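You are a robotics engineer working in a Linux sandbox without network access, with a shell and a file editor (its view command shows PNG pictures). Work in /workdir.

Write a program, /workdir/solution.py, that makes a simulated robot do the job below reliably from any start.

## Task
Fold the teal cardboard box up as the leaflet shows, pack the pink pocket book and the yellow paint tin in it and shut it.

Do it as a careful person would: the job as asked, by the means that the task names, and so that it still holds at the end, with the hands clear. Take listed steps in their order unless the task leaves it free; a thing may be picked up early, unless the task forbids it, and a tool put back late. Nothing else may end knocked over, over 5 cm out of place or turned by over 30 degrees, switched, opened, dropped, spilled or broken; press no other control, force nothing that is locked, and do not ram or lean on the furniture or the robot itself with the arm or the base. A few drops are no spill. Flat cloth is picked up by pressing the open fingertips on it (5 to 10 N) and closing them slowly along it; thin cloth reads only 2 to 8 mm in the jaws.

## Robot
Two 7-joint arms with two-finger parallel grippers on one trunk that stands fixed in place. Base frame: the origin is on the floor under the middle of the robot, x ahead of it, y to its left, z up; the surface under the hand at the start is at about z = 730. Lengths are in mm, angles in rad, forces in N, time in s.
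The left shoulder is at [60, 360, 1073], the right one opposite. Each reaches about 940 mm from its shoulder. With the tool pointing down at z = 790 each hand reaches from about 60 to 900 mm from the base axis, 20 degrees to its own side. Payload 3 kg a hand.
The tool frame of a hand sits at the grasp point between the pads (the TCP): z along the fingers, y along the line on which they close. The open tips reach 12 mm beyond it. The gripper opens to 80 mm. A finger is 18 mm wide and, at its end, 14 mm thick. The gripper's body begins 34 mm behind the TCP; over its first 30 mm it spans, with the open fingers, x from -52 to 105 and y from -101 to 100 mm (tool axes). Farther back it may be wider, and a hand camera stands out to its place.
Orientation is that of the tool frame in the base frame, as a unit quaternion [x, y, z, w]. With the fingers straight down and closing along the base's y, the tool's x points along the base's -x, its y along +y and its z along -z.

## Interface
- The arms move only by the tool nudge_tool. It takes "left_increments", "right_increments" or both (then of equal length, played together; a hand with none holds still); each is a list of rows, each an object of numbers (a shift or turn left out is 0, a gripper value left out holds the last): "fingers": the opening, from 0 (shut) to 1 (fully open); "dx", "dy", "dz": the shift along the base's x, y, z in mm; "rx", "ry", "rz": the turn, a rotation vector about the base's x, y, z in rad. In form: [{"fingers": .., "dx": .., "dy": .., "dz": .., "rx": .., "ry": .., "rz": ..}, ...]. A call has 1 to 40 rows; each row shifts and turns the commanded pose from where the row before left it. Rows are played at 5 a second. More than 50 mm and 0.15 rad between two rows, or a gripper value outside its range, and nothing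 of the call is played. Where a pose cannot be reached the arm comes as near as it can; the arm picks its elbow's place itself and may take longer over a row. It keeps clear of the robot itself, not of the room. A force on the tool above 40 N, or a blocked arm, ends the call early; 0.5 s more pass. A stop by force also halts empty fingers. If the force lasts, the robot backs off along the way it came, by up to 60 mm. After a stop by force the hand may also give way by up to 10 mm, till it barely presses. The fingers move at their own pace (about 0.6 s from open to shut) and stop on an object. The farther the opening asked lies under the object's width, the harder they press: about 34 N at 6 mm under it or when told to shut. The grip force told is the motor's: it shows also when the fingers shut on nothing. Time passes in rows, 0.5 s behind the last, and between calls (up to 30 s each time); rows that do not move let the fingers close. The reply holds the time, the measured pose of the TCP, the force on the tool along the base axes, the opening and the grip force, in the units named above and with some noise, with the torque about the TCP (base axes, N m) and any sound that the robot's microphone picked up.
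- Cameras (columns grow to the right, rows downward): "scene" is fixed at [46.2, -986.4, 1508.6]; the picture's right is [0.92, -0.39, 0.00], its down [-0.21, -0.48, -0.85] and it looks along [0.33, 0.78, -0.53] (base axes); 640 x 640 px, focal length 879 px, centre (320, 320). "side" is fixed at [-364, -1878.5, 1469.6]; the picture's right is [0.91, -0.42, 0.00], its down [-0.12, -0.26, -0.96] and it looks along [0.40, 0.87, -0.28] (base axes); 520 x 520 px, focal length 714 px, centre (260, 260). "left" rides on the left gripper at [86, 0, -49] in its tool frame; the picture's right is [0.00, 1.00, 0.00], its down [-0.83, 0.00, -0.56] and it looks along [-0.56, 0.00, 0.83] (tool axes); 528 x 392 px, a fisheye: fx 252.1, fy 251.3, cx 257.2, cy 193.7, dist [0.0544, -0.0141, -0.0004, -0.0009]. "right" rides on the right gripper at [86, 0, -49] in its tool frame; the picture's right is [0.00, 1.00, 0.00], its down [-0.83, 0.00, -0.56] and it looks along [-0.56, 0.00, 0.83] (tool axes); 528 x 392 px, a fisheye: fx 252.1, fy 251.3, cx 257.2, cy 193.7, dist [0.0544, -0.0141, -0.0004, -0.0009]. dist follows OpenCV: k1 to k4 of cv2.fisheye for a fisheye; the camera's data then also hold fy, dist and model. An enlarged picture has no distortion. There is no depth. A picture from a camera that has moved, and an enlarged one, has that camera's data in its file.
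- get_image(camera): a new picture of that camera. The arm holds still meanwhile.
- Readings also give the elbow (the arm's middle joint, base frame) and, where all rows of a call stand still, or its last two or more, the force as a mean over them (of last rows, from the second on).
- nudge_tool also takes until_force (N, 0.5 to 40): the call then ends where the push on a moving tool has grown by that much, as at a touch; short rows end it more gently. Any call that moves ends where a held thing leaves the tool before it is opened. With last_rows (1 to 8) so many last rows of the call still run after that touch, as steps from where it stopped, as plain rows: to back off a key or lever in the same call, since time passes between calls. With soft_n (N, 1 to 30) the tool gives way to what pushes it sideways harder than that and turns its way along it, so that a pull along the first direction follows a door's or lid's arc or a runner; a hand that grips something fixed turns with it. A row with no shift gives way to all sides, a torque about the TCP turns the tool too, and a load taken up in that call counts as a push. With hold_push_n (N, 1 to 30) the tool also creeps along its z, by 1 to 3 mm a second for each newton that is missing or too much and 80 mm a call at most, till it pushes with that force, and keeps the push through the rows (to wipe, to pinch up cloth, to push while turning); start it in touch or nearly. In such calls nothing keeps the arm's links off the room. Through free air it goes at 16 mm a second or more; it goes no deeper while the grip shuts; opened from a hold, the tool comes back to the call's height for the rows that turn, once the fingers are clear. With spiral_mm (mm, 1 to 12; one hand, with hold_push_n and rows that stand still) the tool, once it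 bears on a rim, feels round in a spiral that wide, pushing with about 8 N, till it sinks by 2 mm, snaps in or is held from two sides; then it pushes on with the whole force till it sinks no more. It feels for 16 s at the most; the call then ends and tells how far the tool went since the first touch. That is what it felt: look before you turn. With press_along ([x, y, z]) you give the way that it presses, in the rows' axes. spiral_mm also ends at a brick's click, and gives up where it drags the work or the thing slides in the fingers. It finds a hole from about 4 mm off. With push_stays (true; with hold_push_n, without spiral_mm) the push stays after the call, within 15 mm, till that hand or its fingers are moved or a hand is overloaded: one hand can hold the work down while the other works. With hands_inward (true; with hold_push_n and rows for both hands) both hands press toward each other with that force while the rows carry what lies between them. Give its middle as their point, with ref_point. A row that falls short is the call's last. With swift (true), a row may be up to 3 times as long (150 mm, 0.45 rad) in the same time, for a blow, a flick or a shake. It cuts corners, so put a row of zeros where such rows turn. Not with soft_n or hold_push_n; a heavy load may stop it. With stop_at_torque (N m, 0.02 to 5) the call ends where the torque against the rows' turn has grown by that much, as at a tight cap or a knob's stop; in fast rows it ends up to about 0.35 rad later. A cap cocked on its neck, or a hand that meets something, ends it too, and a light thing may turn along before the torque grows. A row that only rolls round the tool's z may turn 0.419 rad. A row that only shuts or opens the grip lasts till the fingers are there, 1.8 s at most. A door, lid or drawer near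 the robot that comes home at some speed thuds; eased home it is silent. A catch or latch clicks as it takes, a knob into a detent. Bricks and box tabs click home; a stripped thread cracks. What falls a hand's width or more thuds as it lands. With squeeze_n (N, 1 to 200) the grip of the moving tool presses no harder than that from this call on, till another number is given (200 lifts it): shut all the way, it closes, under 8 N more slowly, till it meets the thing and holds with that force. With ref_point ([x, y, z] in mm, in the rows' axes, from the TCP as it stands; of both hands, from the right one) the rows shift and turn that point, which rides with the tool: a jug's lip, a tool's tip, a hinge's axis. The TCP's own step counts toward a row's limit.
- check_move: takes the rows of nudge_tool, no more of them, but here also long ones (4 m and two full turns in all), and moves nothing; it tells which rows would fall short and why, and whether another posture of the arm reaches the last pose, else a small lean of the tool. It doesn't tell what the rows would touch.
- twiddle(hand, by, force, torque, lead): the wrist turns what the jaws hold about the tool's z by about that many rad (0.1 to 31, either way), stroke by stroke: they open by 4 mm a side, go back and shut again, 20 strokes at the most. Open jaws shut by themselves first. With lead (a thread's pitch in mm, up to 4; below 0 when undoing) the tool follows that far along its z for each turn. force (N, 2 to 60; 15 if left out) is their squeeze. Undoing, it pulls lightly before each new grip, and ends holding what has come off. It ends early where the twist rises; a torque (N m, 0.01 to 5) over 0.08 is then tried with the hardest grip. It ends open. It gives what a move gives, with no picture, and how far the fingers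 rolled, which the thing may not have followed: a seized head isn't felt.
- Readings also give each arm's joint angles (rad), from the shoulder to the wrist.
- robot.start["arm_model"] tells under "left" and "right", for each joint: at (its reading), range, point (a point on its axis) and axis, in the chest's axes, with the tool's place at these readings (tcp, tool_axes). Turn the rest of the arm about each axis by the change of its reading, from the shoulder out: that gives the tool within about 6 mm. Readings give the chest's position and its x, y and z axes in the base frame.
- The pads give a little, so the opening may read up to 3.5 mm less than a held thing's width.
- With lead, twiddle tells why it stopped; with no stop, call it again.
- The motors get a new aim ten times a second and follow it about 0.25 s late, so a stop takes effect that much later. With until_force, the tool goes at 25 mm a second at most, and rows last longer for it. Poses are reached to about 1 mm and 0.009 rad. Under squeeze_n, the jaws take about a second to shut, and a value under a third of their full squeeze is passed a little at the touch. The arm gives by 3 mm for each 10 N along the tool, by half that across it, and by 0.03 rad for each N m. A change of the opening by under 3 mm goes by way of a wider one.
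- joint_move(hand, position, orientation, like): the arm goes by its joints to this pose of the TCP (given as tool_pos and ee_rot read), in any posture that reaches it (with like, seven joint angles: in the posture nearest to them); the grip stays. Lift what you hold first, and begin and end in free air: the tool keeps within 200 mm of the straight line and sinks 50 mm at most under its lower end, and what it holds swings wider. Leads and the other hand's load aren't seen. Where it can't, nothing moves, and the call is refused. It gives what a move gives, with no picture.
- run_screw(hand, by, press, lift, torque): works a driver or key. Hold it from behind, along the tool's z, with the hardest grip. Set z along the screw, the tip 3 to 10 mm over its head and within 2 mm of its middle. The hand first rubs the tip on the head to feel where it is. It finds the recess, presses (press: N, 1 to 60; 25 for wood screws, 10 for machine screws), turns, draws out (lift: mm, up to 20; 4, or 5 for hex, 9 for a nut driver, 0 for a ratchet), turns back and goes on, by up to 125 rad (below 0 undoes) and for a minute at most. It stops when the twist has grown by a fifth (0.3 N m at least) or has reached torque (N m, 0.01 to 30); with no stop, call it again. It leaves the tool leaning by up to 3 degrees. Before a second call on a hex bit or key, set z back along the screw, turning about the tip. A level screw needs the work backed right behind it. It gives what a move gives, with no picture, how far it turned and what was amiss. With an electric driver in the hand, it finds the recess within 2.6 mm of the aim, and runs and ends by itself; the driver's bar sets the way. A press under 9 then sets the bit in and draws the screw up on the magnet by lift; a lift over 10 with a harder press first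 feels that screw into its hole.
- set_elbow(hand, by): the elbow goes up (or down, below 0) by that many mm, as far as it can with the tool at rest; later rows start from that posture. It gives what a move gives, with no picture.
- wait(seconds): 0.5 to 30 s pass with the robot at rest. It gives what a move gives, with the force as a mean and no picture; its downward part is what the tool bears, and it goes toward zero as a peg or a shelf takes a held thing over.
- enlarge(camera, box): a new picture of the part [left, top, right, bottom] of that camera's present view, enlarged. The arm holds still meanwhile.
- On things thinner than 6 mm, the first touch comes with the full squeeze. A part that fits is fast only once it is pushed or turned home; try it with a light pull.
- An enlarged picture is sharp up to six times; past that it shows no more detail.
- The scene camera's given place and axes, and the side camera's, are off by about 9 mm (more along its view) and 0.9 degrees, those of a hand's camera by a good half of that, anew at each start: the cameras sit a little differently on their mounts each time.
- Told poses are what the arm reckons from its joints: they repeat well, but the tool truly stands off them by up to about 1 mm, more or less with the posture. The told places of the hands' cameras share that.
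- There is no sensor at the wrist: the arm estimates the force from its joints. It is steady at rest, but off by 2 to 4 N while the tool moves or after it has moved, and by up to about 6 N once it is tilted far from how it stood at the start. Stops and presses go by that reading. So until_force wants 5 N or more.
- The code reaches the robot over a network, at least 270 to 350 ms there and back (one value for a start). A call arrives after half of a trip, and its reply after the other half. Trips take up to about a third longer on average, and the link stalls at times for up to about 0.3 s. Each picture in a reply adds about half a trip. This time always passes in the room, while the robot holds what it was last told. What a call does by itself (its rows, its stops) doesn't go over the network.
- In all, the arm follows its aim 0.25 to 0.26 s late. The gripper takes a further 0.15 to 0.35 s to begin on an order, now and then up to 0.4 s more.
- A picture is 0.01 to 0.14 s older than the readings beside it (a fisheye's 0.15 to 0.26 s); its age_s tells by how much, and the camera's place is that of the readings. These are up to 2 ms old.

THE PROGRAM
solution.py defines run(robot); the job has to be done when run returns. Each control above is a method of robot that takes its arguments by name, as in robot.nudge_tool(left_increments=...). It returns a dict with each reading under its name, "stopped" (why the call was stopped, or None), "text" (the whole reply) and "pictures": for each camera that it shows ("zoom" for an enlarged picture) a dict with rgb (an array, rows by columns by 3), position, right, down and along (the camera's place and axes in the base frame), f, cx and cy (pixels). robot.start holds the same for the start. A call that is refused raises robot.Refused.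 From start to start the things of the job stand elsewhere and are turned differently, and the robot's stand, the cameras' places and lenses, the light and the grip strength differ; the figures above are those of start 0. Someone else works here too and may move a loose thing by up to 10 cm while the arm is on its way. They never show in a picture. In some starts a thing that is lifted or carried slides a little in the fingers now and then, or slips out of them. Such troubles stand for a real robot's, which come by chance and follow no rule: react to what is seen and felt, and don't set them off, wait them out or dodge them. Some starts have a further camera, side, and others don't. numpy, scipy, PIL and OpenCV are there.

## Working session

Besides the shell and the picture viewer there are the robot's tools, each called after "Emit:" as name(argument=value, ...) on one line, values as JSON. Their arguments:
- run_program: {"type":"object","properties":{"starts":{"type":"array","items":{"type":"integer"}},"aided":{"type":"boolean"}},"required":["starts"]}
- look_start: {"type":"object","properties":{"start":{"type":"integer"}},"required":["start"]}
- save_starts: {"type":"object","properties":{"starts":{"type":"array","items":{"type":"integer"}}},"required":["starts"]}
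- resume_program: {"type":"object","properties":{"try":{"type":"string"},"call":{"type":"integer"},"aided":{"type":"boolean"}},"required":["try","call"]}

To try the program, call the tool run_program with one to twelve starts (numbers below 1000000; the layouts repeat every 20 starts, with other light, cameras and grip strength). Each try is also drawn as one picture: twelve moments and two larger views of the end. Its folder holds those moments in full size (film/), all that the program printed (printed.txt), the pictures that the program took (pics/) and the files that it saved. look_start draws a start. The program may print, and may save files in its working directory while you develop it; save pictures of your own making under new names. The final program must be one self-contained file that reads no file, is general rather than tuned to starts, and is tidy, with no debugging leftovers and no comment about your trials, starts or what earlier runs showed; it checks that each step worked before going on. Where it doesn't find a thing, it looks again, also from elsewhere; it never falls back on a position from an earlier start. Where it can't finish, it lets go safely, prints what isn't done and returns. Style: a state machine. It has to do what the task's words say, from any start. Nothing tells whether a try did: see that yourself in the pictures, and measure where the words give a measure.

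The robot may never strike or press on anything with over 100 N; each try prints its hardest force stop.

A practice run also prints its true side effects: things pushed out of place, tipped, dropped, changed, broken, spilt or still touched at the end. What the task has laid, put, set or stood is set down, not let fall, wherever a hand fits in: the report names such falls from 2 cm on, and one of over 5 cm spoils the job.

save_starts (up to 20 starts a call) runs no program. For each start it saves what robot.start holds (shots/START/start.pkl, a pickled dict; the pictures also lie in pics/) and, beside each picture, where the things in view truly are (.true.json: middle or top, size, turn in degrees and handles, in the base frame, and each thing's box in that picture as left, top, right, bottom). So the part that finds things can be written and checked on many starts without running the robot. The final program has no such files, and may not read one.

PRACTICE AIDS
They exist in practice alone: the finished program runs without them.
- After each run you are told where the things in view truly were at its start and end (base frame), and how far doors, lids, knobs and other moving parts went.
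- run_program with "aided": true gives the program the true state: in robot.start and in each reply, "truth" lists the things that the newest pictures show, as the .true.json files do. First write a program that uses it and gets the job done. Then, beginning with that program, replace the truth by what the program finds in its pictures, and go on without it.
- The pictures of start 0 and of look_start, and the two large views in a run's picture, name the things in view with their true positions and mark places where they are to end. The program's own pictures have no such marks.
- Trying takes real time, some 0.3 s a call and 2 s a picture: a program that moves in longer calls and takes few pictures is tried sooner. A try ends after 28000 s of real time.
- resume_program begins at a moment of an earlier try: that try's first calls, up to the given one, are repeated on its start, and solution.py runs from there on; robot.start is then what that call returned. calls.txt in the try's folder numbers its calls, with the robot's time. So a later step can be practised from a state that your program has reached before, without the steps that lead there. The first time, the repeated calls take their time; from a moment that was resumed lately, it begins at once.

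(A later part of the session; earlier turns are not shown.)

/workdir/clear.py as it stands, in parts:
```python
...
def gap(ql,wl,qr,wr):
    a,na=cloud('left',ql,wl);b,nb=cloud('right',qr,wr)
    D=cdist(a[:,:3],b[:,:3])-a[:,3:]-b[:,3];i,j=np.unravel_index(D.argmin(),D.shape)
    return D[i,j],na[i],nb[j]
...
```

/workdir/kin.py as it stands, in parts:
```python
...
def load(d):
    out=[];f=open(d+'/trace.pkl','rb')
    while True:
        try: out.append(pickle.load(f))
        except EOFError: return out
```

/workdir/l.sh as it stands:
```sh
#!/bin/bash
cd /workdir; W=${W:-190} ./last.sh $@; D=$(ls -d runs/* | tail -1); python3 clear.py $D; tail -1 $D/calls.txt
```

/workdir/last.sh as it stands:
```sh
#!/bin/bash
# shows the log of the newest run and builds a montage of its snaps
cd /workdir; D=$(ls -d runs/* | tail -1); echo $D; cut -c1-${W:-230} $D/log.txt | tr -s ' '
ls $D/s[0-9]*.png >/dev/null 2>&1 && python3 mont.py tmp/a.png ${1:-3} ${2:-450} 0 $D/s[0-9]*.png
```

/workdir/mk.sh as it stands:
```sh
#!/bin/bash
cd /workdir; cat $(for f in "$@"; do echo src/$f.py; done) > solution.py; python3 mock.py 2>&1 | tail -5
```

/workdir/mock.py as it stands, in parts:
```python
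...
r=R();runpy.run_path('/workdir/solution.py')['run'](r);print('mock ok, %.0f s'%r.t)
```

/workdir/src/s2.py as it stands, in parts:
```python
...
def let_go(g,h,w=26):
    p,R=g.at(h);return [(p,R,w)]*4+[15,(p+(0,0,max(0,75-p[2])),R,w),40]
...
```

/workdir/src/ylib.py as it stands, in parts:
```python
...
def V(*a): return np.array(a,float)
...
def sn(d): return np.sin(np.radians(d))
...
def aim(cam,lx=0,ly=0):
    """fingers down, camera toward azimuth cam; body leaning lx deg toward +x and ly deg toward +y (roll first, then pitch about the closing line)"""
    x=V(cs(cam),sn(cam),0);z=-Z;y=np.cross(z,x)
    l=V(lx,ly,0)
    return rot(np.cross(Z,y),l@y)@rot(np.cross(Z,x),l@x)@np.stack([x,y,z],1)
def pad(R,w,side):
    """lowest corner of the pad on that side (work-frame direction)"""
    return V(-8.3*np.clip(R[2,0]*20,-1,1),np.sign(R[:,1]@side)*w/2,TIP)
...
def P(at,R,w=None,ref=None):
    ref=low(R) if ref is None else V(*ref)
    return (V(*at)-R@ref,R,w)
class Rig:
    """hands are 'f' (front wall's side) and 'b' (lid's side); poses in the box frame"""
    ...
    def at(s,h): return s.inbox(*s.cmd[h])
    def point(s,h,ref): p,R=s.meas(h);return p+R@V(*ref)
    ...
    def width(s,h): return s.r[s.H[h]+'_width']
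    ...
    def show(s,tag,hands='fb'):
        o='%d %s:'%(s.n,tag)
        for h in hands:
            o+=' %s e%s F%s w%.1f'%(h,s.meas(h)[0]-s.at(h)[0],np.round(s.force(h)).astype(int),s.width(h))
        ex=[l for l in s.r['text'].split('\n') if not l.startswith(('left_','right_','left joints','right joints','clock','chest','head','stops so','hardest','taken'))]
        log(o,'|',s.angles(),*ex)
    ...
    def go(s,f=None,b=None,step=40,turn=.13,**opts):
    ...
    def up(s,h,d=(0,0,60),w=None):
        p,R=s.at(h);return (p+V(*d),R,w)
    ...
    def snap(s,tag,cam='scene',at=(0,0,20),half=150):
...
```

Emit:
resume_program(try="045_start16", call=63, aided=true)

```text
start 16: the program ran to its end; ended at 224 s after 12 calls; force stops 0; side effects: bx is still touched; bx back is still touched; bx lid is still touched; picture: runs/047_start16/film.png
truly, at the start (base frame, mm): teal cardboard box middle [464.0, -48.0, 731.0], turned 3.0 degrees; pink pocket book middle [451.0, 388.0, 740.0], turned 88.0 degrees; teal cardboard box inside top [464.0, -47.0, 733.0], turned 3.0 degrees; yellow paint tin middle [569.0, 335.0, 739.0], turned -33.0 degrees; teal cardboard box right front ear middle [574.0, -145.0, 731.0], turned to -0.0 degrees (shut 90.0, open 0.0); teal cardboard box front wall middle [469.0, -149.0, 731.0], turned to -0.0 degrees (shut 90.0, open 0.0); teal cardboard box wall top middle [470.0, -176.0, 731.0], turned to -0.0 degrees (shut 90.0, open 0.0); teal cardboard box inner wall middle [472.0, -203.0, 731.0], turned to 0.0 degrees (shut 90.0, open 0.0); teal cardboard box right side middle [569.0, -43.0, 731.0], turned to -0.0 degrees (shut 90.0, open 0.0); teal cardboard box left front ear middle [364.0, -156.0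, 731.0], turned to -0.0 degrees (shut 90.0, open 0.0); teal cardboard box left side middle [358.0, -54.0, 731.0], turned to -0.0 degrees (shut 90.0, open 0.0); teal cardboard box right back ear middle [564.0, 57.0, 731.0], turned to 0.0 degrees (shut 90.0, open 0.0); teal cardboard box back wall middle [459.0, 52.0, 731.0], turned to -0.0 degrees (shut 90.0, open 0.0); teal cardboard box lid flap middle [449.0, 239.0, 731.0], turned to 0.0 degrees (shut 90.0, open 0.0); box leaflet middle [810.0, -33.0, 863.0], turned -80.0 degrees; teal cardboard box lid middle [454.0, 148.0, 731.0], turned to 0.0 degrees (shut 90.0, open 0.0)
truly, at the end (base frame, mm): teal cardboard box middle [497.0, -57.0, 731.0], turned 6.0 degrees; pink pocket book middle [451.0, 388.0, 740.0], turned 88.0 degrees; teal cardboard box inside top [497.0, -55.0, 733.0], turned 6.0 degrees; yellow paint tin middle [569.0, 335.0, 739.0], turned -33.0 degrees; teal cardboard box back wall middle [487.0, 44.0, 731.0], turned to -0.0 degrees (shut 90.0, open 0.0); teal cardboard box left front ear middle [451.0, -137.0, 758.0], turned to 85.3 degrees (shut 90.0, open 0.0); teal cardboard box left back ear middle [433.0, 12.0, 758.0], turned to 85.7 degrees (shut 90.0, open 0.0); teal cardboard box inner wall middle [506.0, -139.0, 787.0], turned to 43.6 degrees (shut 90.0, open 0.0); teal cardboard box right back ear middle [547.0, 23.0, 758.0], turned to 87.0 degrees (shut 90.0, open 0.0); teal cardboard box wall top middle [508.0, -161.0, 773.0], turned to 56.7 degrees (shut 90.0, open 0.0); teal cardboard box front wall middle [507.0, -148.0, 751.0], turned to 51.9 degrees (shut 90.0, open 0.0); teal cardboard box left side middle [414.0, -65.0, 756.0], turned to 85.4 degrees (shut 90.0, open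 0.0); teal cardboard box lid middle [477.0, 139.0, 731.0], turned to 0.1 degrees (shut 90.0, open 0.0); teal cardboard box right front ear middle [560.0, -126.0, 759.0], turned to 86.6 degrees (shut 90.0, open 0.0); teal cardboard box right side middle [581.0, -48.0, 756.0], turned to 83.7 degrees (shut 90.0, open 0.0); teal cardboard box left lid wing middle [382.0, 132.0, 732.0], turned to 0.4 degrees (shut 90.0, open 0.0)
truly, parts that move: teal cardboard box right front ear turns from 90 (shut) to 0 (open) degrees: -0 at the start, -0 to 90.7 on the way, 86.6 at the end; teal cardboard box front wall turns from 90 (shut) to 0 (open) degrees: -0 at the start, -0 to 90.5 on the way, 51.9 at the end; teal cardboard box wall top turns from 90 (shut) to 0 (open) degrees: -0 at the start, -0 to 98.4 on the way, 56.7 at the end; teal cardboard box inner wall turns from 90 (shut) to 0 (open) degrees: 0 at the start, 0 to 76.2 on the way, 43.6 at the end; teal cardboard box right side turns from 90 (shut) to 0 (open) degrees: -0 at the start, -0 to 90.4 on the way, 83.7 at the end; teal cardboard box left front ear turns from 90 (shut) to 0 (open) degrees: -0 at the start, -0 to 90.5 on the way, 85.3 at the end; teal cardboard box left side turns from 90 (shut) to 0 (open) degrees: -0 at the start, -0 to 90.4 on the way, 85.4 at the end; teal cardboard box right back ear turns from 90 (shut) to 0 (open) degrees: 0 at the start, 0 to 87.1 on the way, 87 at the end
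```

```bash
cd /workdir; W=250 ./l.sh
```

```text
runs/047_start16
[-55.9 -49.4 26.2]
1 -47 13 [-55.6 -44.6 15.4]: f e[0.4 2. 2.4] F[0 3 4] w46.8 | box [0 0 1] y5 t0 fw=90 iw=46 lbe=86 lfe=90 ls=90 rbe=87 rfe=90 rs=90 wt=98
2 -52 13 [-55.6 -48.8 14.3]: f e[0.3 2.6 1.4] F[0 6 2] w47.3 | box [0 0 1] y5 t0 fw=90 iw=53 lbe=86 lfe=90 ls=90 rbe=87 rfe=90 rs=90 wt=98
3 -57 14 [-55.9 -54.3 15.2]: f e[0.1 2.1 1.3] F[1 5 1] w47.3 | box [0 0 1] y5 t0 fw=90 iw=59 lbe=86 lfe=90 ls=90 rbe=87 rfe=90 rs=90 wt=97
4 -61 15 [-55.8 -56.7 16.2]: f e[0.2 3.4 1.3] F[1 8 0] w47.8 | box [1 0 1] y5 t0 fw=89 iw=62 lbe=86 lfe=90 ls=90 rbe=87 rfe=90 rs=90 wt=97
5 -65 16 [-55. -59.3 17.3]: f e[1. 4.5 1.3] F[ 1 12 -2] w48.5 | box [ 1 -2 1] y5 t0 fw=89 iw=62 lbe=86 lfe=90 ls=90 rbe=87 rfe=90 rs=90 wt=97
6 -69 16 [-54.9 -61.3 17.7]: f e[0.9 6.1 1.7] F[ 2 15 -1] w49.2 | box [ 2 -3 1] y5 t0 fw=89 iw=62 lbe=86 lfe=90 ls=90 rbe=87 rfe=90 rs=90 wt=97
7 -73 16 [-54.8 -63.3 18.3]: f e[1.3 7.9 2. ] F[ 1 18 -1] w49.2 | box [ 2 -5 1] y6 t0 fw=89 iw=63 lbe=86 lfe=90 ls=90 rbe=87 rfe=90 rs=90 wt=96
8 -73 10 [-54.8 -63.5 18.3]: f e[1.3 7.8 7.7] F[ 1 16 14] w48.7 | box [ 2 -5 1] y6 t0 fw=89 iw=64 lbe=86 lfe=90 ls=90 rbe=87 rfe=90 rs=90 wt=96
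9 pinch: f e[ 1.3 -4.6 7.6] F[ -1 -15 18] w19.4 b e[ 1. -3.3 11.1] F[-1 1 24] w76.3 | box [ 2 -9 1] y6 t0 fw=90 iw=76 lbe=86 lfe=90 ls=89 rbe=87 rfe=91 rs=89 wt=85
10 done: f e[0.1 0.5 0.9] F[-1 0 1] w30.2 b e[ 1. -3.2 11.1] F[ 0 0 23] w76.6 | box [ 1 -9 1] y6 t0 fw=52 iw=44 lbe=86 lfe=85 ls=85 rbe=87 rfe=87 rs=84 wt=57
runs/047_start16 min 1 body body call 9 []
75 224.0 s enlarge
```

```bash
cd /workdir; cat > gaps.py <<'E'
from clear import *
import sys,glob
d=sorted(glob.glob('runs/%s*'%(sys.argv[1] if len(sys.argv)>1 else '')))[-1]
print('; '.join('%d: %.0f %s/%s'%(i+1,*g) for i,(n,k,r) in enumerate(load(d)) if 'left_width' in r for g in [gap(r['left_joint angles'],r['left_width'],r['right_joint angles'],r['right_width'])] if g[0]<20))
E
python3 gaps.py 045; cat > src/e13.py <<'E'
def run(robot):
    g=Rig(robot);x=-56
    g.cmd[ 'f']=(g.cmd['f'][0]-g.R@V(.4,2.3,3.4),g.cmd['f'][1])
    g.go(b=[4,g.up('b',(0,0,6)),20,g.up('b',(10,0,60)),g.up('b',(30,90,80))]);g.show('b off')
    def F(y,z,w,r=0):
        R=aim(180,0,r);return P((x,y,z),R,w,pad(R,w,Y))
    def sh(t): g.show('%s %s'%(t,g.point('f',pad(g.at('f')[1],g.width('f'),Y))),'f')
    g.go(f=[3,F(-50,16,34,4),F(-53,7,32,8)]);sh('low')
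    for w,r in((27,8),(23,6.5),(19,5),(15,3),(11,1),(7,0),(3,-1),(0,-2)):
        p=F(-78+max(w,9.7)-18*sn(max(r,0)),8,max(w,9.7),r)
        g.go(f=[(p[0],p[1],w)]*2);sh('%d %d ff%.0f'%(w,r,g.r['right_finger_force']))
    g.go(f=[(*F(-68.3,8,9.7,0)[:2],0)]+[(*F(-68.3,8,9.7,0)[:2],30)]*4);sh('open')
    g.go(f=let_go(g,'f',30));g.show('done')
    g.snap('end',half=120)
E
./mk.sh ylib s2 s3 e13
```

```text
13: 7 pilot/body; 16: 8 pilot/body; 17: 7 body/body; 18: 4 body/body; 19: 4 body/body; 20: 4 body/body; 22: 2 body/body; 23: 2 body/body
mock ok, 37 s
```

Emit:
resume_program(try="045_start16", call=63, aided=true)

```text
start 16: the program ran to its end; ended at 227 s after 14 calls; force stops 0; side effects: none; picture: runs/048_start16/film.png
truly, at the start (base frame, mm): teal cardboard box middle [464.0, -48.0, 731.0], turned 3.0 degrees; pink pocket book middle [451.0, 388.0, 740.0], turned 88.0 degrees; teal cardboard box inside top [464.0, -47.0, 733.0], turned 3.0 degrees; yellow paint tin middle [569.0, 335.0, 739.0], turned -33.0 degrees; teal cardboard box right front ear middle [574.0, -145.0, 731.0], turned to -0.0 degrees (shut 90.0, open 0.0); teal cardboard box front wall middle [469.0, -149.0, 731.0], turned to -0.0 degrees (shut 90.0, open 0.0); teal cardboard box wall top middle [470.0, -176.0, 731.0], turned to -0.0 degrees (shut 90.0, open 0.0); teal cardboard box inner wall middle [472.0, -203.0, 731.0], turned to 0.0 degrees (shut 90.0, open 0.0); teal cardboard box right side middle [569.0, -43.0, 731.0], turned to -0.0 degrees (shut 90.0, open 0.0); teal cardboard box left front ear middle [364.0, -156.0, 731.0], turned to -0.0 degrees (shut 90.0, open 0.0); teal cardboard box left side middle [358.0, -54.0, 731.0], turned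 to -0.0 degrees (shut 90.0, open 0.0); teal cardboard box right back ear middle [564.0, 57.0, 731.0], turned to 0.0 degrees (shut 90.0, open 0.0); teal cardboard box back wall middle [459.0, 52.0, 731.0], turned to -0.0 degrees (shut 90.0, open 0.0); teal cardboard box lid flap middle [449.0, 239.0, 731.0], turned to 0.0 degrees (shut 90.0, open 0.0); box leaflet middle [810.0, -33.0, 863.0], turned -80.0 degrees; teal cardboard box lid middle [454.0, 148.0, 731.0], turned to 0.0 degrees (shut 90.0, open 0.0)
truly, at the end (base frame, mm): teal cardboard box middle [492.0, -47.0, 731.0], turned 5.0 degrees; pink pocket book middle [451.0, 388.0, 740.0], turned 88.0 degrees; teal cardboard box inside top [492.0, -45.0, 733.0], turned 5.0 degrees; yellow paint tin middle [569.0, 335.0, 739.0], turned -33.0 degrees; teal cardboard box left front ear middle [446.0, -124.0, 756.0], turned to 89.6 degrees (shut 90.0, open 0.0); teal cardboard box wall top middle [498.0, -120.0, 780.0], turned to 76.9 degrees (shut 90.0, open 0.0); teal cardboard box inner wall middle [498.0, -116.0, 757.0], turned to 102.0 degrees (shut 90.0, open 0.0); teal cardboard box front wall middle [499.0, -123.0, 756.0], turned to 89.6 degrees (shut 90.0, open 0.0); teal cardboard box lid middle [475.0, 149.0, 731.0], turned to 0.0 degrees (shut 90.0, open 0.0); teal cardboard box left side middle [410.0, -54.0, 756.0], turned to 88.6 degrees (shut 90.0, open 0.0); teal cardboard box back wall middle [483.0, 54.0, 731.0], turned to -0.0 degrees (shut 90.0, open 0.0); teal cardboard box right back ear middle [540.0, 33.0, 756.0], turned to 86.6 degrees (shut 90.0, open 0.0); teal cardboard box right lid wing middle [570.0, 160.0, 732.0], turned to 0.0 degrees (shut 90.0, open 0.0); teal cardboard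 box right front ear middle [551.0, -115.0, 756.0], turned to 89.6 degrees (shut 90.0, open 0.0); teal cardboard box left back ear middle [430.0, 24.0, 756.0], turned to 85.3 degrees (shut 90.0, open 0.0); teal cardboard box left lid wing middle [380.0, 144.0, 732.0], turned to 0.1 degrees (shut 90.0, open 0.0)
truly, parts that move: teal cardboard box right front ear turns from 90 (shut) to 0 (open) degrees: -0 at the start, -0 to 90.6 on the way, 89.6 at the end; teal cardboard box front wall turns from 90 (shut) to 0 (open) degrees: -0 at the start, -0 to 90.5 on the way, 89.6 at the end; teal cardboard box wall top turns from 90 (shut) to 0 (open) degrees: -0 at the start, -0 to 98.4 on the way, 76.9 at the end; teal cardboard box inner wall turns from 90 (shut) to 0 (open) degrees: 0 at the start, 0 to 106 on the way, 102 at the end; teal cardboard box right side turns from 90 (shut) to 0 (open) degrees: -0 at the start, -0 to 90.4 on the way, 90.3 at the end; teal cardboard box left front ear turns from 90 (shut) to 0 (open) degrees: -0 at the start, -0 to 90.5 on the way, 89.6 at the end; teal cardboard box left side turns from 90 (shut) to 0 (open) degrees: -0 at the start, -0 to 90.4 on the way, 88.6 at the end; teal cardboard box right back ear turns from 90 (shut) to 0 (open) degrees: 0 at the start, 0 to 87.1 on the way, 86.6 at the end
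```

```bash
cd /workdir; W=250 ./l.sh
```

```text
runs/048_start16
1 b off: f e[0.6 2. 2.4] F[0 2 6] w28.3 b e[ -0.7 1.1 -10.4] F[1 2 0] w77.5 | box [0 0 1] y5 t0 fw=90 iw=43 lbe=86 lfe=90 ls=90 rbe=87 rfe=90 rs=90 wt=98
2 low [-55.5 -51. 8.6]: f e[0.5 1.4 1.7] F[0 1 7] w33.1 | box [-3 -4 1] y5 t0 fw=90 iw=54 lbe=86 lfe=90 ls=90 rbe=87 rfe=90 wt=98
3 27 8 ff5 [-55.8 -50.2 9.1]: f e[0.3 2.2 1.2] F[0 1 2] w29.3 | box [-4 0 2] y5 t0 fw=90 iw=59 lbe=86 lfe=90 ls=90 rbe=87 rfe=90 rs=90 wt=97
4 23 6 ff11 [-55.5 -53.5 9.7]: f e[0.6 1.6 1.9] F[-1 1 5] w26.9 | box [-3 -1 1] y5 t0 fw=90 iw=64 lbe=86 lfe=90 ls=90 rbe=87 rfe=90 wt=95
5 19 5 ff9 [-55.4 -57. 10.9]: f e[0.6 1.6 2.9] F[-1 0 7] w22.6 | box [-3 0 1] y5 t0 fw=90 iw=79 lbe=86 lfe=90 ls=89 rbe=87 rfe=90 wt=84
6 15 3 ff12 [-55.1 -59.2 10.9]: f e[0.9 2.3 3. ] F[0 2 5] w19.7 | box [-3 0 1] y5 t0 fw=89 iw=86 lbe=86 lfe=90 ls=89 rbe=87 rfe=90 wt=80
7 11 1 ff11 [-55. -64.3 11.4]: f e[1.1 1.2 3.3] F[0 2 7] w14.4 | box [-3 -1 1] y5 t0 fw=90 iw=101 lbe=85 lfe=90 ls=88 rbe=87 rfe=90 wt=71
8 7 0 ff14 [-54.8 -66.7 10.9]: f e[1.2 1.9 2.9] F[-1 2 4] w9.1 | box [-3 2 2] y5 t0 fw=90 iw=106 lbe=85 lfe=90 ls=88 rbe=87 rfe=90 wt=74
9 3 -1 ff16 [-54.9 -66.8 11. ]: f e[1.1 1.7 3. ] F[0 0 6] w9.4 | box [-3 2 2] y5 t1 bw=-1 fw=90 iw=106 lbe=85 lfe=90 ls=88 rbe=87 rfe=90 wt=74
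10 0 -2 ff23 [-55.2 -67. 11.1]: f e[0.8 1.6 3.1] F[0 1 7] w9.1 | box [-4 2 3] y5 t1 bw=-1 fw=90 iw=106 lbe=85 lfe=90 ls=88 rbe=87 rfe=90 wt=74
11 open [-55.4 -56.3 9.2]: f e[0.7 1.8 1.2] F[-1 -1 2] w30.2 | box [-3 1 1] y5 t0 fw=90 iw=102 lbe=85 lfe=90 ls=89 rbe=87 rfe=90 wt=77
12 done: f e[-0.1 1. 1.2] F[0 0 0] w30.2 b e[ -0.7 1. -10.7] F[ 2 1 -3] w77.5 | box [-3 1 1] y5 t0 fw=90 iw=102 lbe=85 lfe=90 ls=89 rbe=87 rfe=90 wt=77
runs/048_start16 min 54 body body call 3 []
77 227.0 s enlarge
```

```bash
cd /workdir; ls; ls src; cat src/ylib.py; cat mk.sh; cat l.sh
```

```text
clear.py
gaps.py
kin.py
l.sh
last.sh
mk.sh
mock.py
mont.py
pics
runs
shots
solution.py
src
start0
tmp
e1.py
e10.py
e11.py
e12.py
e13.py
e2.py
e3.py
e4.py
e5.py
e6.py
e7.py
e8.py
e9.py
s1.py
s2.py
s3.py
xlib.py
ylib.py
import numpy as np, pickle, time, re
from scipy.spatial.transform import Rotation as Rot
from PIL import Image
LOG=open('log.txt','w');TRACE=open('trace.pkl','wb')
def log(*a):
    print(*a,file=LOG,flush=True)
np.set_printoptions(precision=1,suppress=True,linewidth=200)
def V(*a): return np.array(a,float)
def unit(v): v=np.array(v,float); return v/np.linalg.norm(v)
def rot(axis,deg): return Rot.from_rotvec(unit(axis)*np.radians(deg)).as_matrix()
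def cs(d): return np.cos(np.radians(d))
def sn(d): return np.sin(np.radians(d))
X,Y,Z=np.eye(3)
TIP=12.2
def aim(cam,lx=0,ly=0):
    """fingers down, camera toward azimuth cam; body leaning lx deg toward +x and ly deg toward +y (roll first, then pitch about the closing line)"""
    x=V(cs(cam),sn(cam),0);z=-Z;y=np.cross(z,x)
    l=V(lx,ly,0)
    return rot(np.cross(Z,y),l@y)@rot(np.cross(Z,x),l@x)@np.stack([x,y,z],1)
def pad(R,w,side):
    """lowest corner of the pad on that side (work-frame direction)"""
    return V(-8.3*np.clip(R[2,0]*20,-1,1),np.sign(R[:,1]@side)*w/2,TIP)
def low(R):
    return V(-8.3*np.clip(R[2,0]*20,-1,1),0,TIP)
def P(at,R,w=None,ref=None):
    ref=low(R) if ref is None else V(*ref)
    return (V(*at)-R@ref,R,w)
class Rig:
    """hands are 'f' (front wall's side) and 'b' (lid's side); poses in the box frame"""
    def __init__(s,robot):
        s.robot=robot;s.r=robot.start;s.T={};s.n=0;s.t0=time.time()
        s.note(s.r);s.locate()
        s.cmd={};s.sync()
        s.cams=dict(robot.start.get('pictures') or {})
    def locate(s):
        b=s.T['box'];c=V(*b['centre']);yaw=b['yaw']
        M={'left side':(-81.5,0),'right side':(81.5,0),'front wall':(0,-76.6),'back wall':(0,76.7)}
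        if abs(s.T.get('back wall',{}).get('now',9))<1: 
            M['lid']=(0,124.6)
            if abs(s.T.get('lid',{}).get('now',9))<1: M['lid flap']=(0,267.6)
        if abs(s.T.get('front wall',{}).get('now',9))<1: M['wall top']=(0,-124.6);M['inner wall']=(0,-131.3)
        a=[0j]+[complex(*M[k]) for k in M if k in s.fresh];q=[complex(*c[:2])]+[complex(*s.T[k]['pivot'][:2]) for k in M if k in s.fresh]
        a=np.array(a);q=np.array(q)
        e=np.sum((q-q.mean())*np.conj(a-a.mean()))+3000*np.exp(1j*np.radians(yaw));e/=abs(e);o=q.mean()-e*a.mean()
        yaw=np.degrees(np.angle(e))
        s.c=V(o.real,o.imag,730);s.flip=abs(yaw)>90
        s.R=rot(Z,yaw)@np.diag([-1 if s.flip else 1,1,1]);s.M=np.diag([1,-1 if s.flip else 1,1])
        s.H={'f':'left','b':'right'} if s.flip else {'f':'right','b':'left'}
    def base(s,h): h=s.H[h];return V(*s.r[h+'_tool_pos']),Rot.from_quat(s.r[h+'_ee_rot']).as_matrix()
    def inbox(s,p,R): return s.R.T@(p-s.c),s.R.T@R@s.M
    def meas(s,h): return s.inbox(*s.base(h))
    def at(s,h): return s.inbox(*s.cmd[h])
    def point(s,h,ref): p,R=s.meas(h);return p+R@V(*ref)
    def sync(s,*hs):
        for h in hs or 'fb': s.cmd[h]=s.base(h)
    def force(s,h): return s.R.T@V(*s.r[s.H[h]+'_force'])
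    def width(s,h): return s.r[s.H[h]+'_width']
    def a(s,n): return s.T[n]['now']
    def note(s,r):
        s.r={**s.r,**r}
        s.fresh=set()
        for t in r.get('truth',[]):
            n=t['name'].replace('teal cardboard box','').strip() or 'box'
            s.T[n]=t;s.fresh.add(n)
    def call(s,name,**k):
        r=getattr(s.robot,name)(**k);s.n+=1;s.note(r)
        pickle.dump((name,k,{a:b for a,b in r.items() if a!='pictures'}),TRACE);TRACE.flush()
        return r
    def angles(s):
        o=[]
        for n in sorted(s.fresh):
            t=s.T[n]
            if 'now' in t and abs(t['now'])>0.5: o.append('%s=%.0f'%(''.join(w[0] for w in n.split()),t['now']))
        b=s.T['box']
        return 'box %s y%.0f t%.0f '%(np.round(s.R.T@(V(*b['centre'])-s.c)).astype(int),b['yaw'],b['tilt'])+' '.join(o)
    def show(s,tag,hands='fb'):
        o='%d %s:'%(s.n,tag)
        for h in hands:
            o+=' %s e%s F%s w%.1f'%(h,s.meas(h)[0]-s.at(h)[0],np.round(s.force(h)).astype(int),s.width(h))
        ex=[l for l in s.r['text'].split('\n') if not l.startswith(('left_','right_','left joints','right joints','clock','chest','head','stops so','hardest','taken'))]
        log(o,'|',s.angles(),*ex)
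    def play(s,paths,**kw):
        n=max(len(p) for p in paths.values());i=0;tries=0
        while i<n:
            args={};aims={}
            for h,Q in paths.items():
                Q=list(Q)+[Q[-1]]*(n-len(Q));rows=[];aims[h]=[]
                p0,R0=s.cmd[h]
                for p,R,w in Q[i:i+40]:
                    p=s.c+s.R@p;R=s.R@R@s.M
                    d=p-p0;rv=Rot.from_matrix(R@R0.T).as_rotvec()
                    d*=min(1,49.9/(np.linalg.norm(d)+1e-9));rv*=min(1,.149/(np.linalg.norm(rv)+1e-9))
                    row=dict(zip(('dx','dy','dz','rx','ry','rz'),map(float,[*d,*rv])))
                    if w is not None: row['fingers']=float(np.clip(w/80,0,1))
                    rows.append(row);p0,R0=p0+d,Rot.from_rotvec(rv).as_matrix()@R0
                args[s.H[h]+'_increments']=rows;s.cmd[h]=(p0,R0)
            r=s.call('nudge_tool',**args,**kw)
            m=re.search(r'\(row (\d+):.*short by',r['text'])
            k=re.search(r'stopped in row (\d+).*held thing',r['text'])
            if k and tries<5:
                tries+=1;s.show('LEFT')
                for h in 'fb': paths.setdefault(h,[(*s.at(h),None)])
                s.sync();i+=int(k[1])-1;continue
            if m and tries<3:
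                tries+=1;s.show('SHORT');s.sync();i+=int(m[1])-1;continue
            if r['stopped'] or m:
                s.show('STOP');s.sync()
                if 'until_force' not in kw: raise SystemExit
                break
            i+=40
        return r
    def line(s,a,b,w=None,step=40,turn=.13):
        rv=Rot.from_matrix(b[1]@a[1].T).as_rotvec()
        n=max(1,int(np.ceil(max(np.linalg.norm(b[0]-a[0])/step,np.linalg.norm(rv)/turn))))
        return [(a[0]+(b[0]-a[0])*k/n,Rot.from_rotvec(rv*k/n).as_matrix()@a[1],w) for k in range(1,n+1)]
    def go(s,f=None,b=None,step=40,turn=.13,**opts):
        paths={}
        for h,W in(('f',f),('b',b)):
            if W is None: continue
            a=s.at(h);Q=[]
            if isinstance(W,tuple): W=[W]
            st=step
            for wp in W:
                if np.isscalar(wp): st=wp;continue
                Q+=s.line(a,wp,wp[2],st,turn);a=wp
            paths[h]=Q
        return s.play(paths,**opts)
    def up(s,h,d=(0,0,60),w=None):
        p,R=s.at(h);return (p+V(*d),R,w)
    def wait(s,t): s.call('wait',seconds=t)
    def snap(s,tag,cam='scene',at=(0,0,20),half=150):
        if at is None: p=s.call('get_image',camera=s.H.get(cam,cam))['pictures'][s.H.get(cam,cam)]
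        else:
            if cam not in s.cams: s.cams[cam]=s.call('get_image',camera=cam)['pictures'][cam]
            c=s.cams[cam];d=s.c+s.R@V(*at)-c['position'];z=d@c['along']
            u=d@c['right']/z*c['f']+c['cx'];v=d@c['down']/z*c['f']+c['cy'];k=half*c['f']/z
            W=c['rgb'].shape[1]
            u=np.clip(u,k,W-k);v=np.clip(v,k,W-k)
            p=s.call('enlarge',camera=cam,box=[int(u-k),int(v-k),int(u+k),int(v+k)])['pictures']['zoom']
        Image.fromarray(p['rgb']).save('s%03d_%s.png'%(s.n,tag))
        return p
SG={'f':-1,'b':1};OT={'f':'b','b':'f'}
#!/bin/bash
cd /workdir; cat $(for f in "$@"; do echo src/$f.py; done) > solution.py; python3 mock.py 2>&1 | tail -5
#!/bin/bash
cd /workdir; W=${W:-190} ./last.sh $@; D=$(ls -d runs/* | tail -1); python3 clear.py $D; tail -1 $D/calls.txt
```

```bash
cd /workdir; cat src/s2.py; echo ------; cat src/e11.py; echo ------; cat src/s3.py; echo -----; cat src/e13.py
```

```text
SH=6
def az(d): return np.degrees(np.arctan2(d[1],d[0]))
def outer(R,d,w=SH): return pad(R,27+w,d)
def down(F,z0,z1): return [40,F(z0+30),12,F(z0+7),3,F(z0+1),1.5,F(z1)]
def press(x,y,R,w=60,high=40,deep=-8):
    H=lambda z:P((x,y,z),R,w)
    return [H(high)]+down(H,3,deep)
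def pick(g,h,hinge,d,L,R,ref,other=None,pre=5,top=50,w=SH,high=40,release=True):
    hinge=V(*hinge,0);o=OT[h]
    def F(r,z): return P(hinge+d*r+Z*z,R,w,ref)
    def rz(): p=g.point(h,ref)-hinge;return V(p@d,p[2])
    k=max(0,0.3*(g.R@d)[0])
    g.go(**{h:[F(L+5,high)]+down(lambda z:F(L+5,z),0,-2)},**({o:other} if other else {}))
    z0=rz()[1];zc=z0-.2
    for attempt in range(3):
        g.go(**{h:[F(L+5,zc),2,F(L,zc),1.5,F(L-pre,zc-k*pre)]});g.show('edge');e,z=rz();log('z0 %.1f edge %.1f %.1f'%(z0,e,z))
        def arc(a,p): return F(e-L+(L-p)*cs(a)+1.5*sn(a),z0+(L-p)*sn(a)-k*p*cs(a)+1.5*(1-cs(a)))
        g.go(**{h:[arc(a,pre) for a in np.linspace(2,top,13)]});g.show('picked')
        ok=(g.meas(h)[0]-g.at(h)[0])@d>1.3
        if ok and not release: return e,z0
        g.go(**{h:[arc(top*a,pre/2) for a in(.85,.7,.55)]+[F(e+2,z0+L*.35),F(e+5,z0+L*.35 if ok else 3)]});g.show('rest')
        if ok: return e,z0
        zc-=.7
    return e,z0

def over(g,h,hinge,d,L,R,ref,top,hold,ov=9,a0=18,pre=4):
    hinge=V(*hinge)
    def F(r,z): return P(hinge+d*r+Z*z,R,SH,ref)
    def at(a,p=0):
        if a<87: return F((L-p)*cs(a)+1.5*sn(a),max(2.5,1.5+(L-p)*sn(a)-1.5*cs(a)-ov))
        return F((L-ov)*cs(a)+1.5*sn(a),1.5+(L-ov)*sn(a)-1.5*cs(a))
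    g.go(**{h:[at(a0,-6),3,at(a0),40]+[at(a,np.interp(a,(30,75),(pre,0))) for a in np.arange(a0,top,7)]+[at(top)]});g.show('over')
    if hold: g.wait(hold);g.show('held')
    g.go(**{h:[at(a) for a in np.linspace(top-10,.42*top-8,8)]+[F(L*cs(.42*top-8)+3,L+14)]});g.show('end')
def fold(g,h,sx,hx,y,L,top,hold,other=None):
    s=SG[h];R=aim(90*s,-5*sx,12*s)
    e,z0=pick(g,h,(hx*sx,y),sx*X,L,R,outer(R,-sx*X),other)
    R=aim(90*s,0,12*s)
    over(g,h,((hx+e+1-L)*sx,y,z0),sx*X,L,R,outer(R,-sx*X),top,hold)
def grip_wall(g,h,sx,y=38,z=16):
    s=SG[h];R=aim(90*s,3*sx,12*s);H=lambda z,w:P((sx*(81.5+z*.05),y*s,z),R,w)
    return [H(62,26),15,H(z,26),H(z,0),H(z,0),H(z,0),H(z,0)]
def let_go(g,h,w=26):
    p,R=g.at(h);return [(p,R,w)]*4+[15,(p+(0,0,max(0,75-p[2])),R,w),40]
def ear(g,h,sx,top=158,hold=2):
    sy=SG[h];R=aim(90*sy,0,8*sy)
    def at(a,z=30,gap=0):
        u=V(-sx*sn(a),sy*cs(a),0);n=V(sx*cs(a),sy*sn(a),0)
        return P(V(sx*83,sy*73,z)+40*u+n*(gap+1.5+17*abs(cs(a))+9*abs(sn(a))),R,SH,(0,0,TIP))
    g.go(**{h:[at(-15,62,8),12,at(-15,30,8),40]+[at(a) for a in np.linspace(-10,90,9)]});g.show('ear90')
    g.go(**{h:[at(a) for a in np.linspace(100,top,7)]+[at(top)]*int(hold*5)});g.show('ear')
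    g.go(**{h:[at(a) for a in np.linspace(top-15,70,6)]+[at(70,62)]});g.show('rest')
------
def run(robot):
    g=Rig(robot)
    g.go(f=P((-100,-60,50),aim(-90,0,-12),SH),b=P((60,90,50),aim(90,0,12),36))
    for h,sx,top,hold in(('f',-1,96,0),('b',1,152,10)):
        o=OT[h];g.locate()
        fold(g,h,sx,81.5,28*SG[h],48,top,hold,press(-46*sx,28*SG[o],aim(90*SG[o],0,12*SG[o]),36,high=62))
        g.go(**{o:[4,g.up(o,(0,0,12)),40,g.up(o,(0,0,70))]})
    g.locate();g.go(b=grip_wall(g,'b',1),f=P((-150,-28,62),aim(-90,0,-12),SH));g.go(b=g.up('b',(0,0,-4)),step=2);g.show('grip')
    R=aim(-90,0,-12);over(g,'f',(-81.5,-28,0),-X,48,R,outer(R,X),151,10,a0=42,pre=3)
    g.locate();ear(g,'f',1,155)
    for h,sx,p in(('b',1,'b'),('b',-1,'f'),('f',-1,'f')):
        g.go(**{p:let_go(g,p)+([g.up(p,(0,SG[p]*60,55))] if p==h else [])});g.show('let go')
        g.locate();g.go(**{OT[h]:grip_wall(g,OT[h],sx)});g.show('grip')
        ear(g,h,sx,155)
    g.go(b=let_go(g,'b'));g.show('let go')
    g.snap('end')
------
def front(g,x=-56):
    RB=aim(0,6);R=aim(180,-6,4)
    g.go(f=[g.up('f',(0,-40,30)),P((x,-200,80),R,SH)],b=[g.up('b',(30,40,30)),P((0,75,90),RB,78)])
    e,z0=pick(g,'f',(x,-76.6),-Y,103.4,R,outer(R,Y),press(0,75,RB,78,high=70),pre=3.5,top=30)
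    R=aim(180,-6);W=52;dy=103.4-e-1
    def F(y,z,w=W): return P((x,y+dy,z),R,w,pad(R,w,Y))
    def arc(a,p=0): return F(-76.6-(103.4-p)*cs(a)-1.5*sn(a)-14,max(3,(103.4-p)*sn(a)-11))
    def top(b,rho=34):
        H=V(-76.6+6.7*sn(b/2),49.5+6.7*cs(b/2));c=H+rho*V(sn(b),cs(b))+1.5*V(-cs(b),sn(b));return c
    g.go(f=[arc(10,-10)]*4+[4,arc(10),40]+[arc(a,np.interp(a,(10,60),(1,4))) for a in range(14,91,5)]);g.show('90')
    g.go(f=[F(*(top(b,40)-(14,0))) for b in range(20,91,10)]);g.show('top90');g.snap('top90',half=120)
    for b,w in((105,54),(120,48),(135,38),(150,28),(165,19)):
        g.go(f=F(*top(b),w),step=4);g.show('top%d'%b)
    g.snap('165',half=120)
    p=F(*top(180),9.7);g.go(f=[4,p]+[(p[0],R,0)]*5);g.show('pinch')
    g.go(f=let_go(g,'f',30),b=[4,g.up('b',(0,0,12)),40,g.up('b',(0,0,90))]);g.show('done')
-----
def run(robot):
    g=Rig(robot);x=-56
    g.cmd[ 'f']=(g.cmd['f'][0]-g.R@V(.4,2.3,3.4),g.cmd['f'][1])
    g.go(b=[4,g.up('b',(0,0,6)),20,g.up('b',(10,0,60)),g.up('b',(30,90,80))]);g.show('b off')
    def F(y,z,w,r=0):
        R=aim(180,0,r);return P((x,y,z),R,w,pad(R,w,Y))
    def sh(t): g.show('%s %s'%(t,g.point('f',pad(g.at('f')[1],g.width('f'),Y))),'f')
    g.go(f=[3,F(-50,16,34,4),F(-53,7,32,8)]);sh('low')
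    for w,r in((27,8),(23,6.5),(19,5),(15,3),(11,1),(7,0),(3,-1),(0,-2)):
        p=F(-78+max(w,9.7)-18*sn(max(r,0)),8,max(w,9.7),r)
        g.go(f=[(p[0],p[1],w)]*2);sh('%d %d ff%.0f'%(w,r,g.r['right_finger_force']))
    g.go(f=[(*F(-68.3,8,9.7,0)[:2],0)]+[(*F(-68.3,8,9.7,0)[:2],30)]*4);sh('open')
    g.go(f=let_go(g,'f',30));g.show('done')
    g.snap('end',half=120)
```

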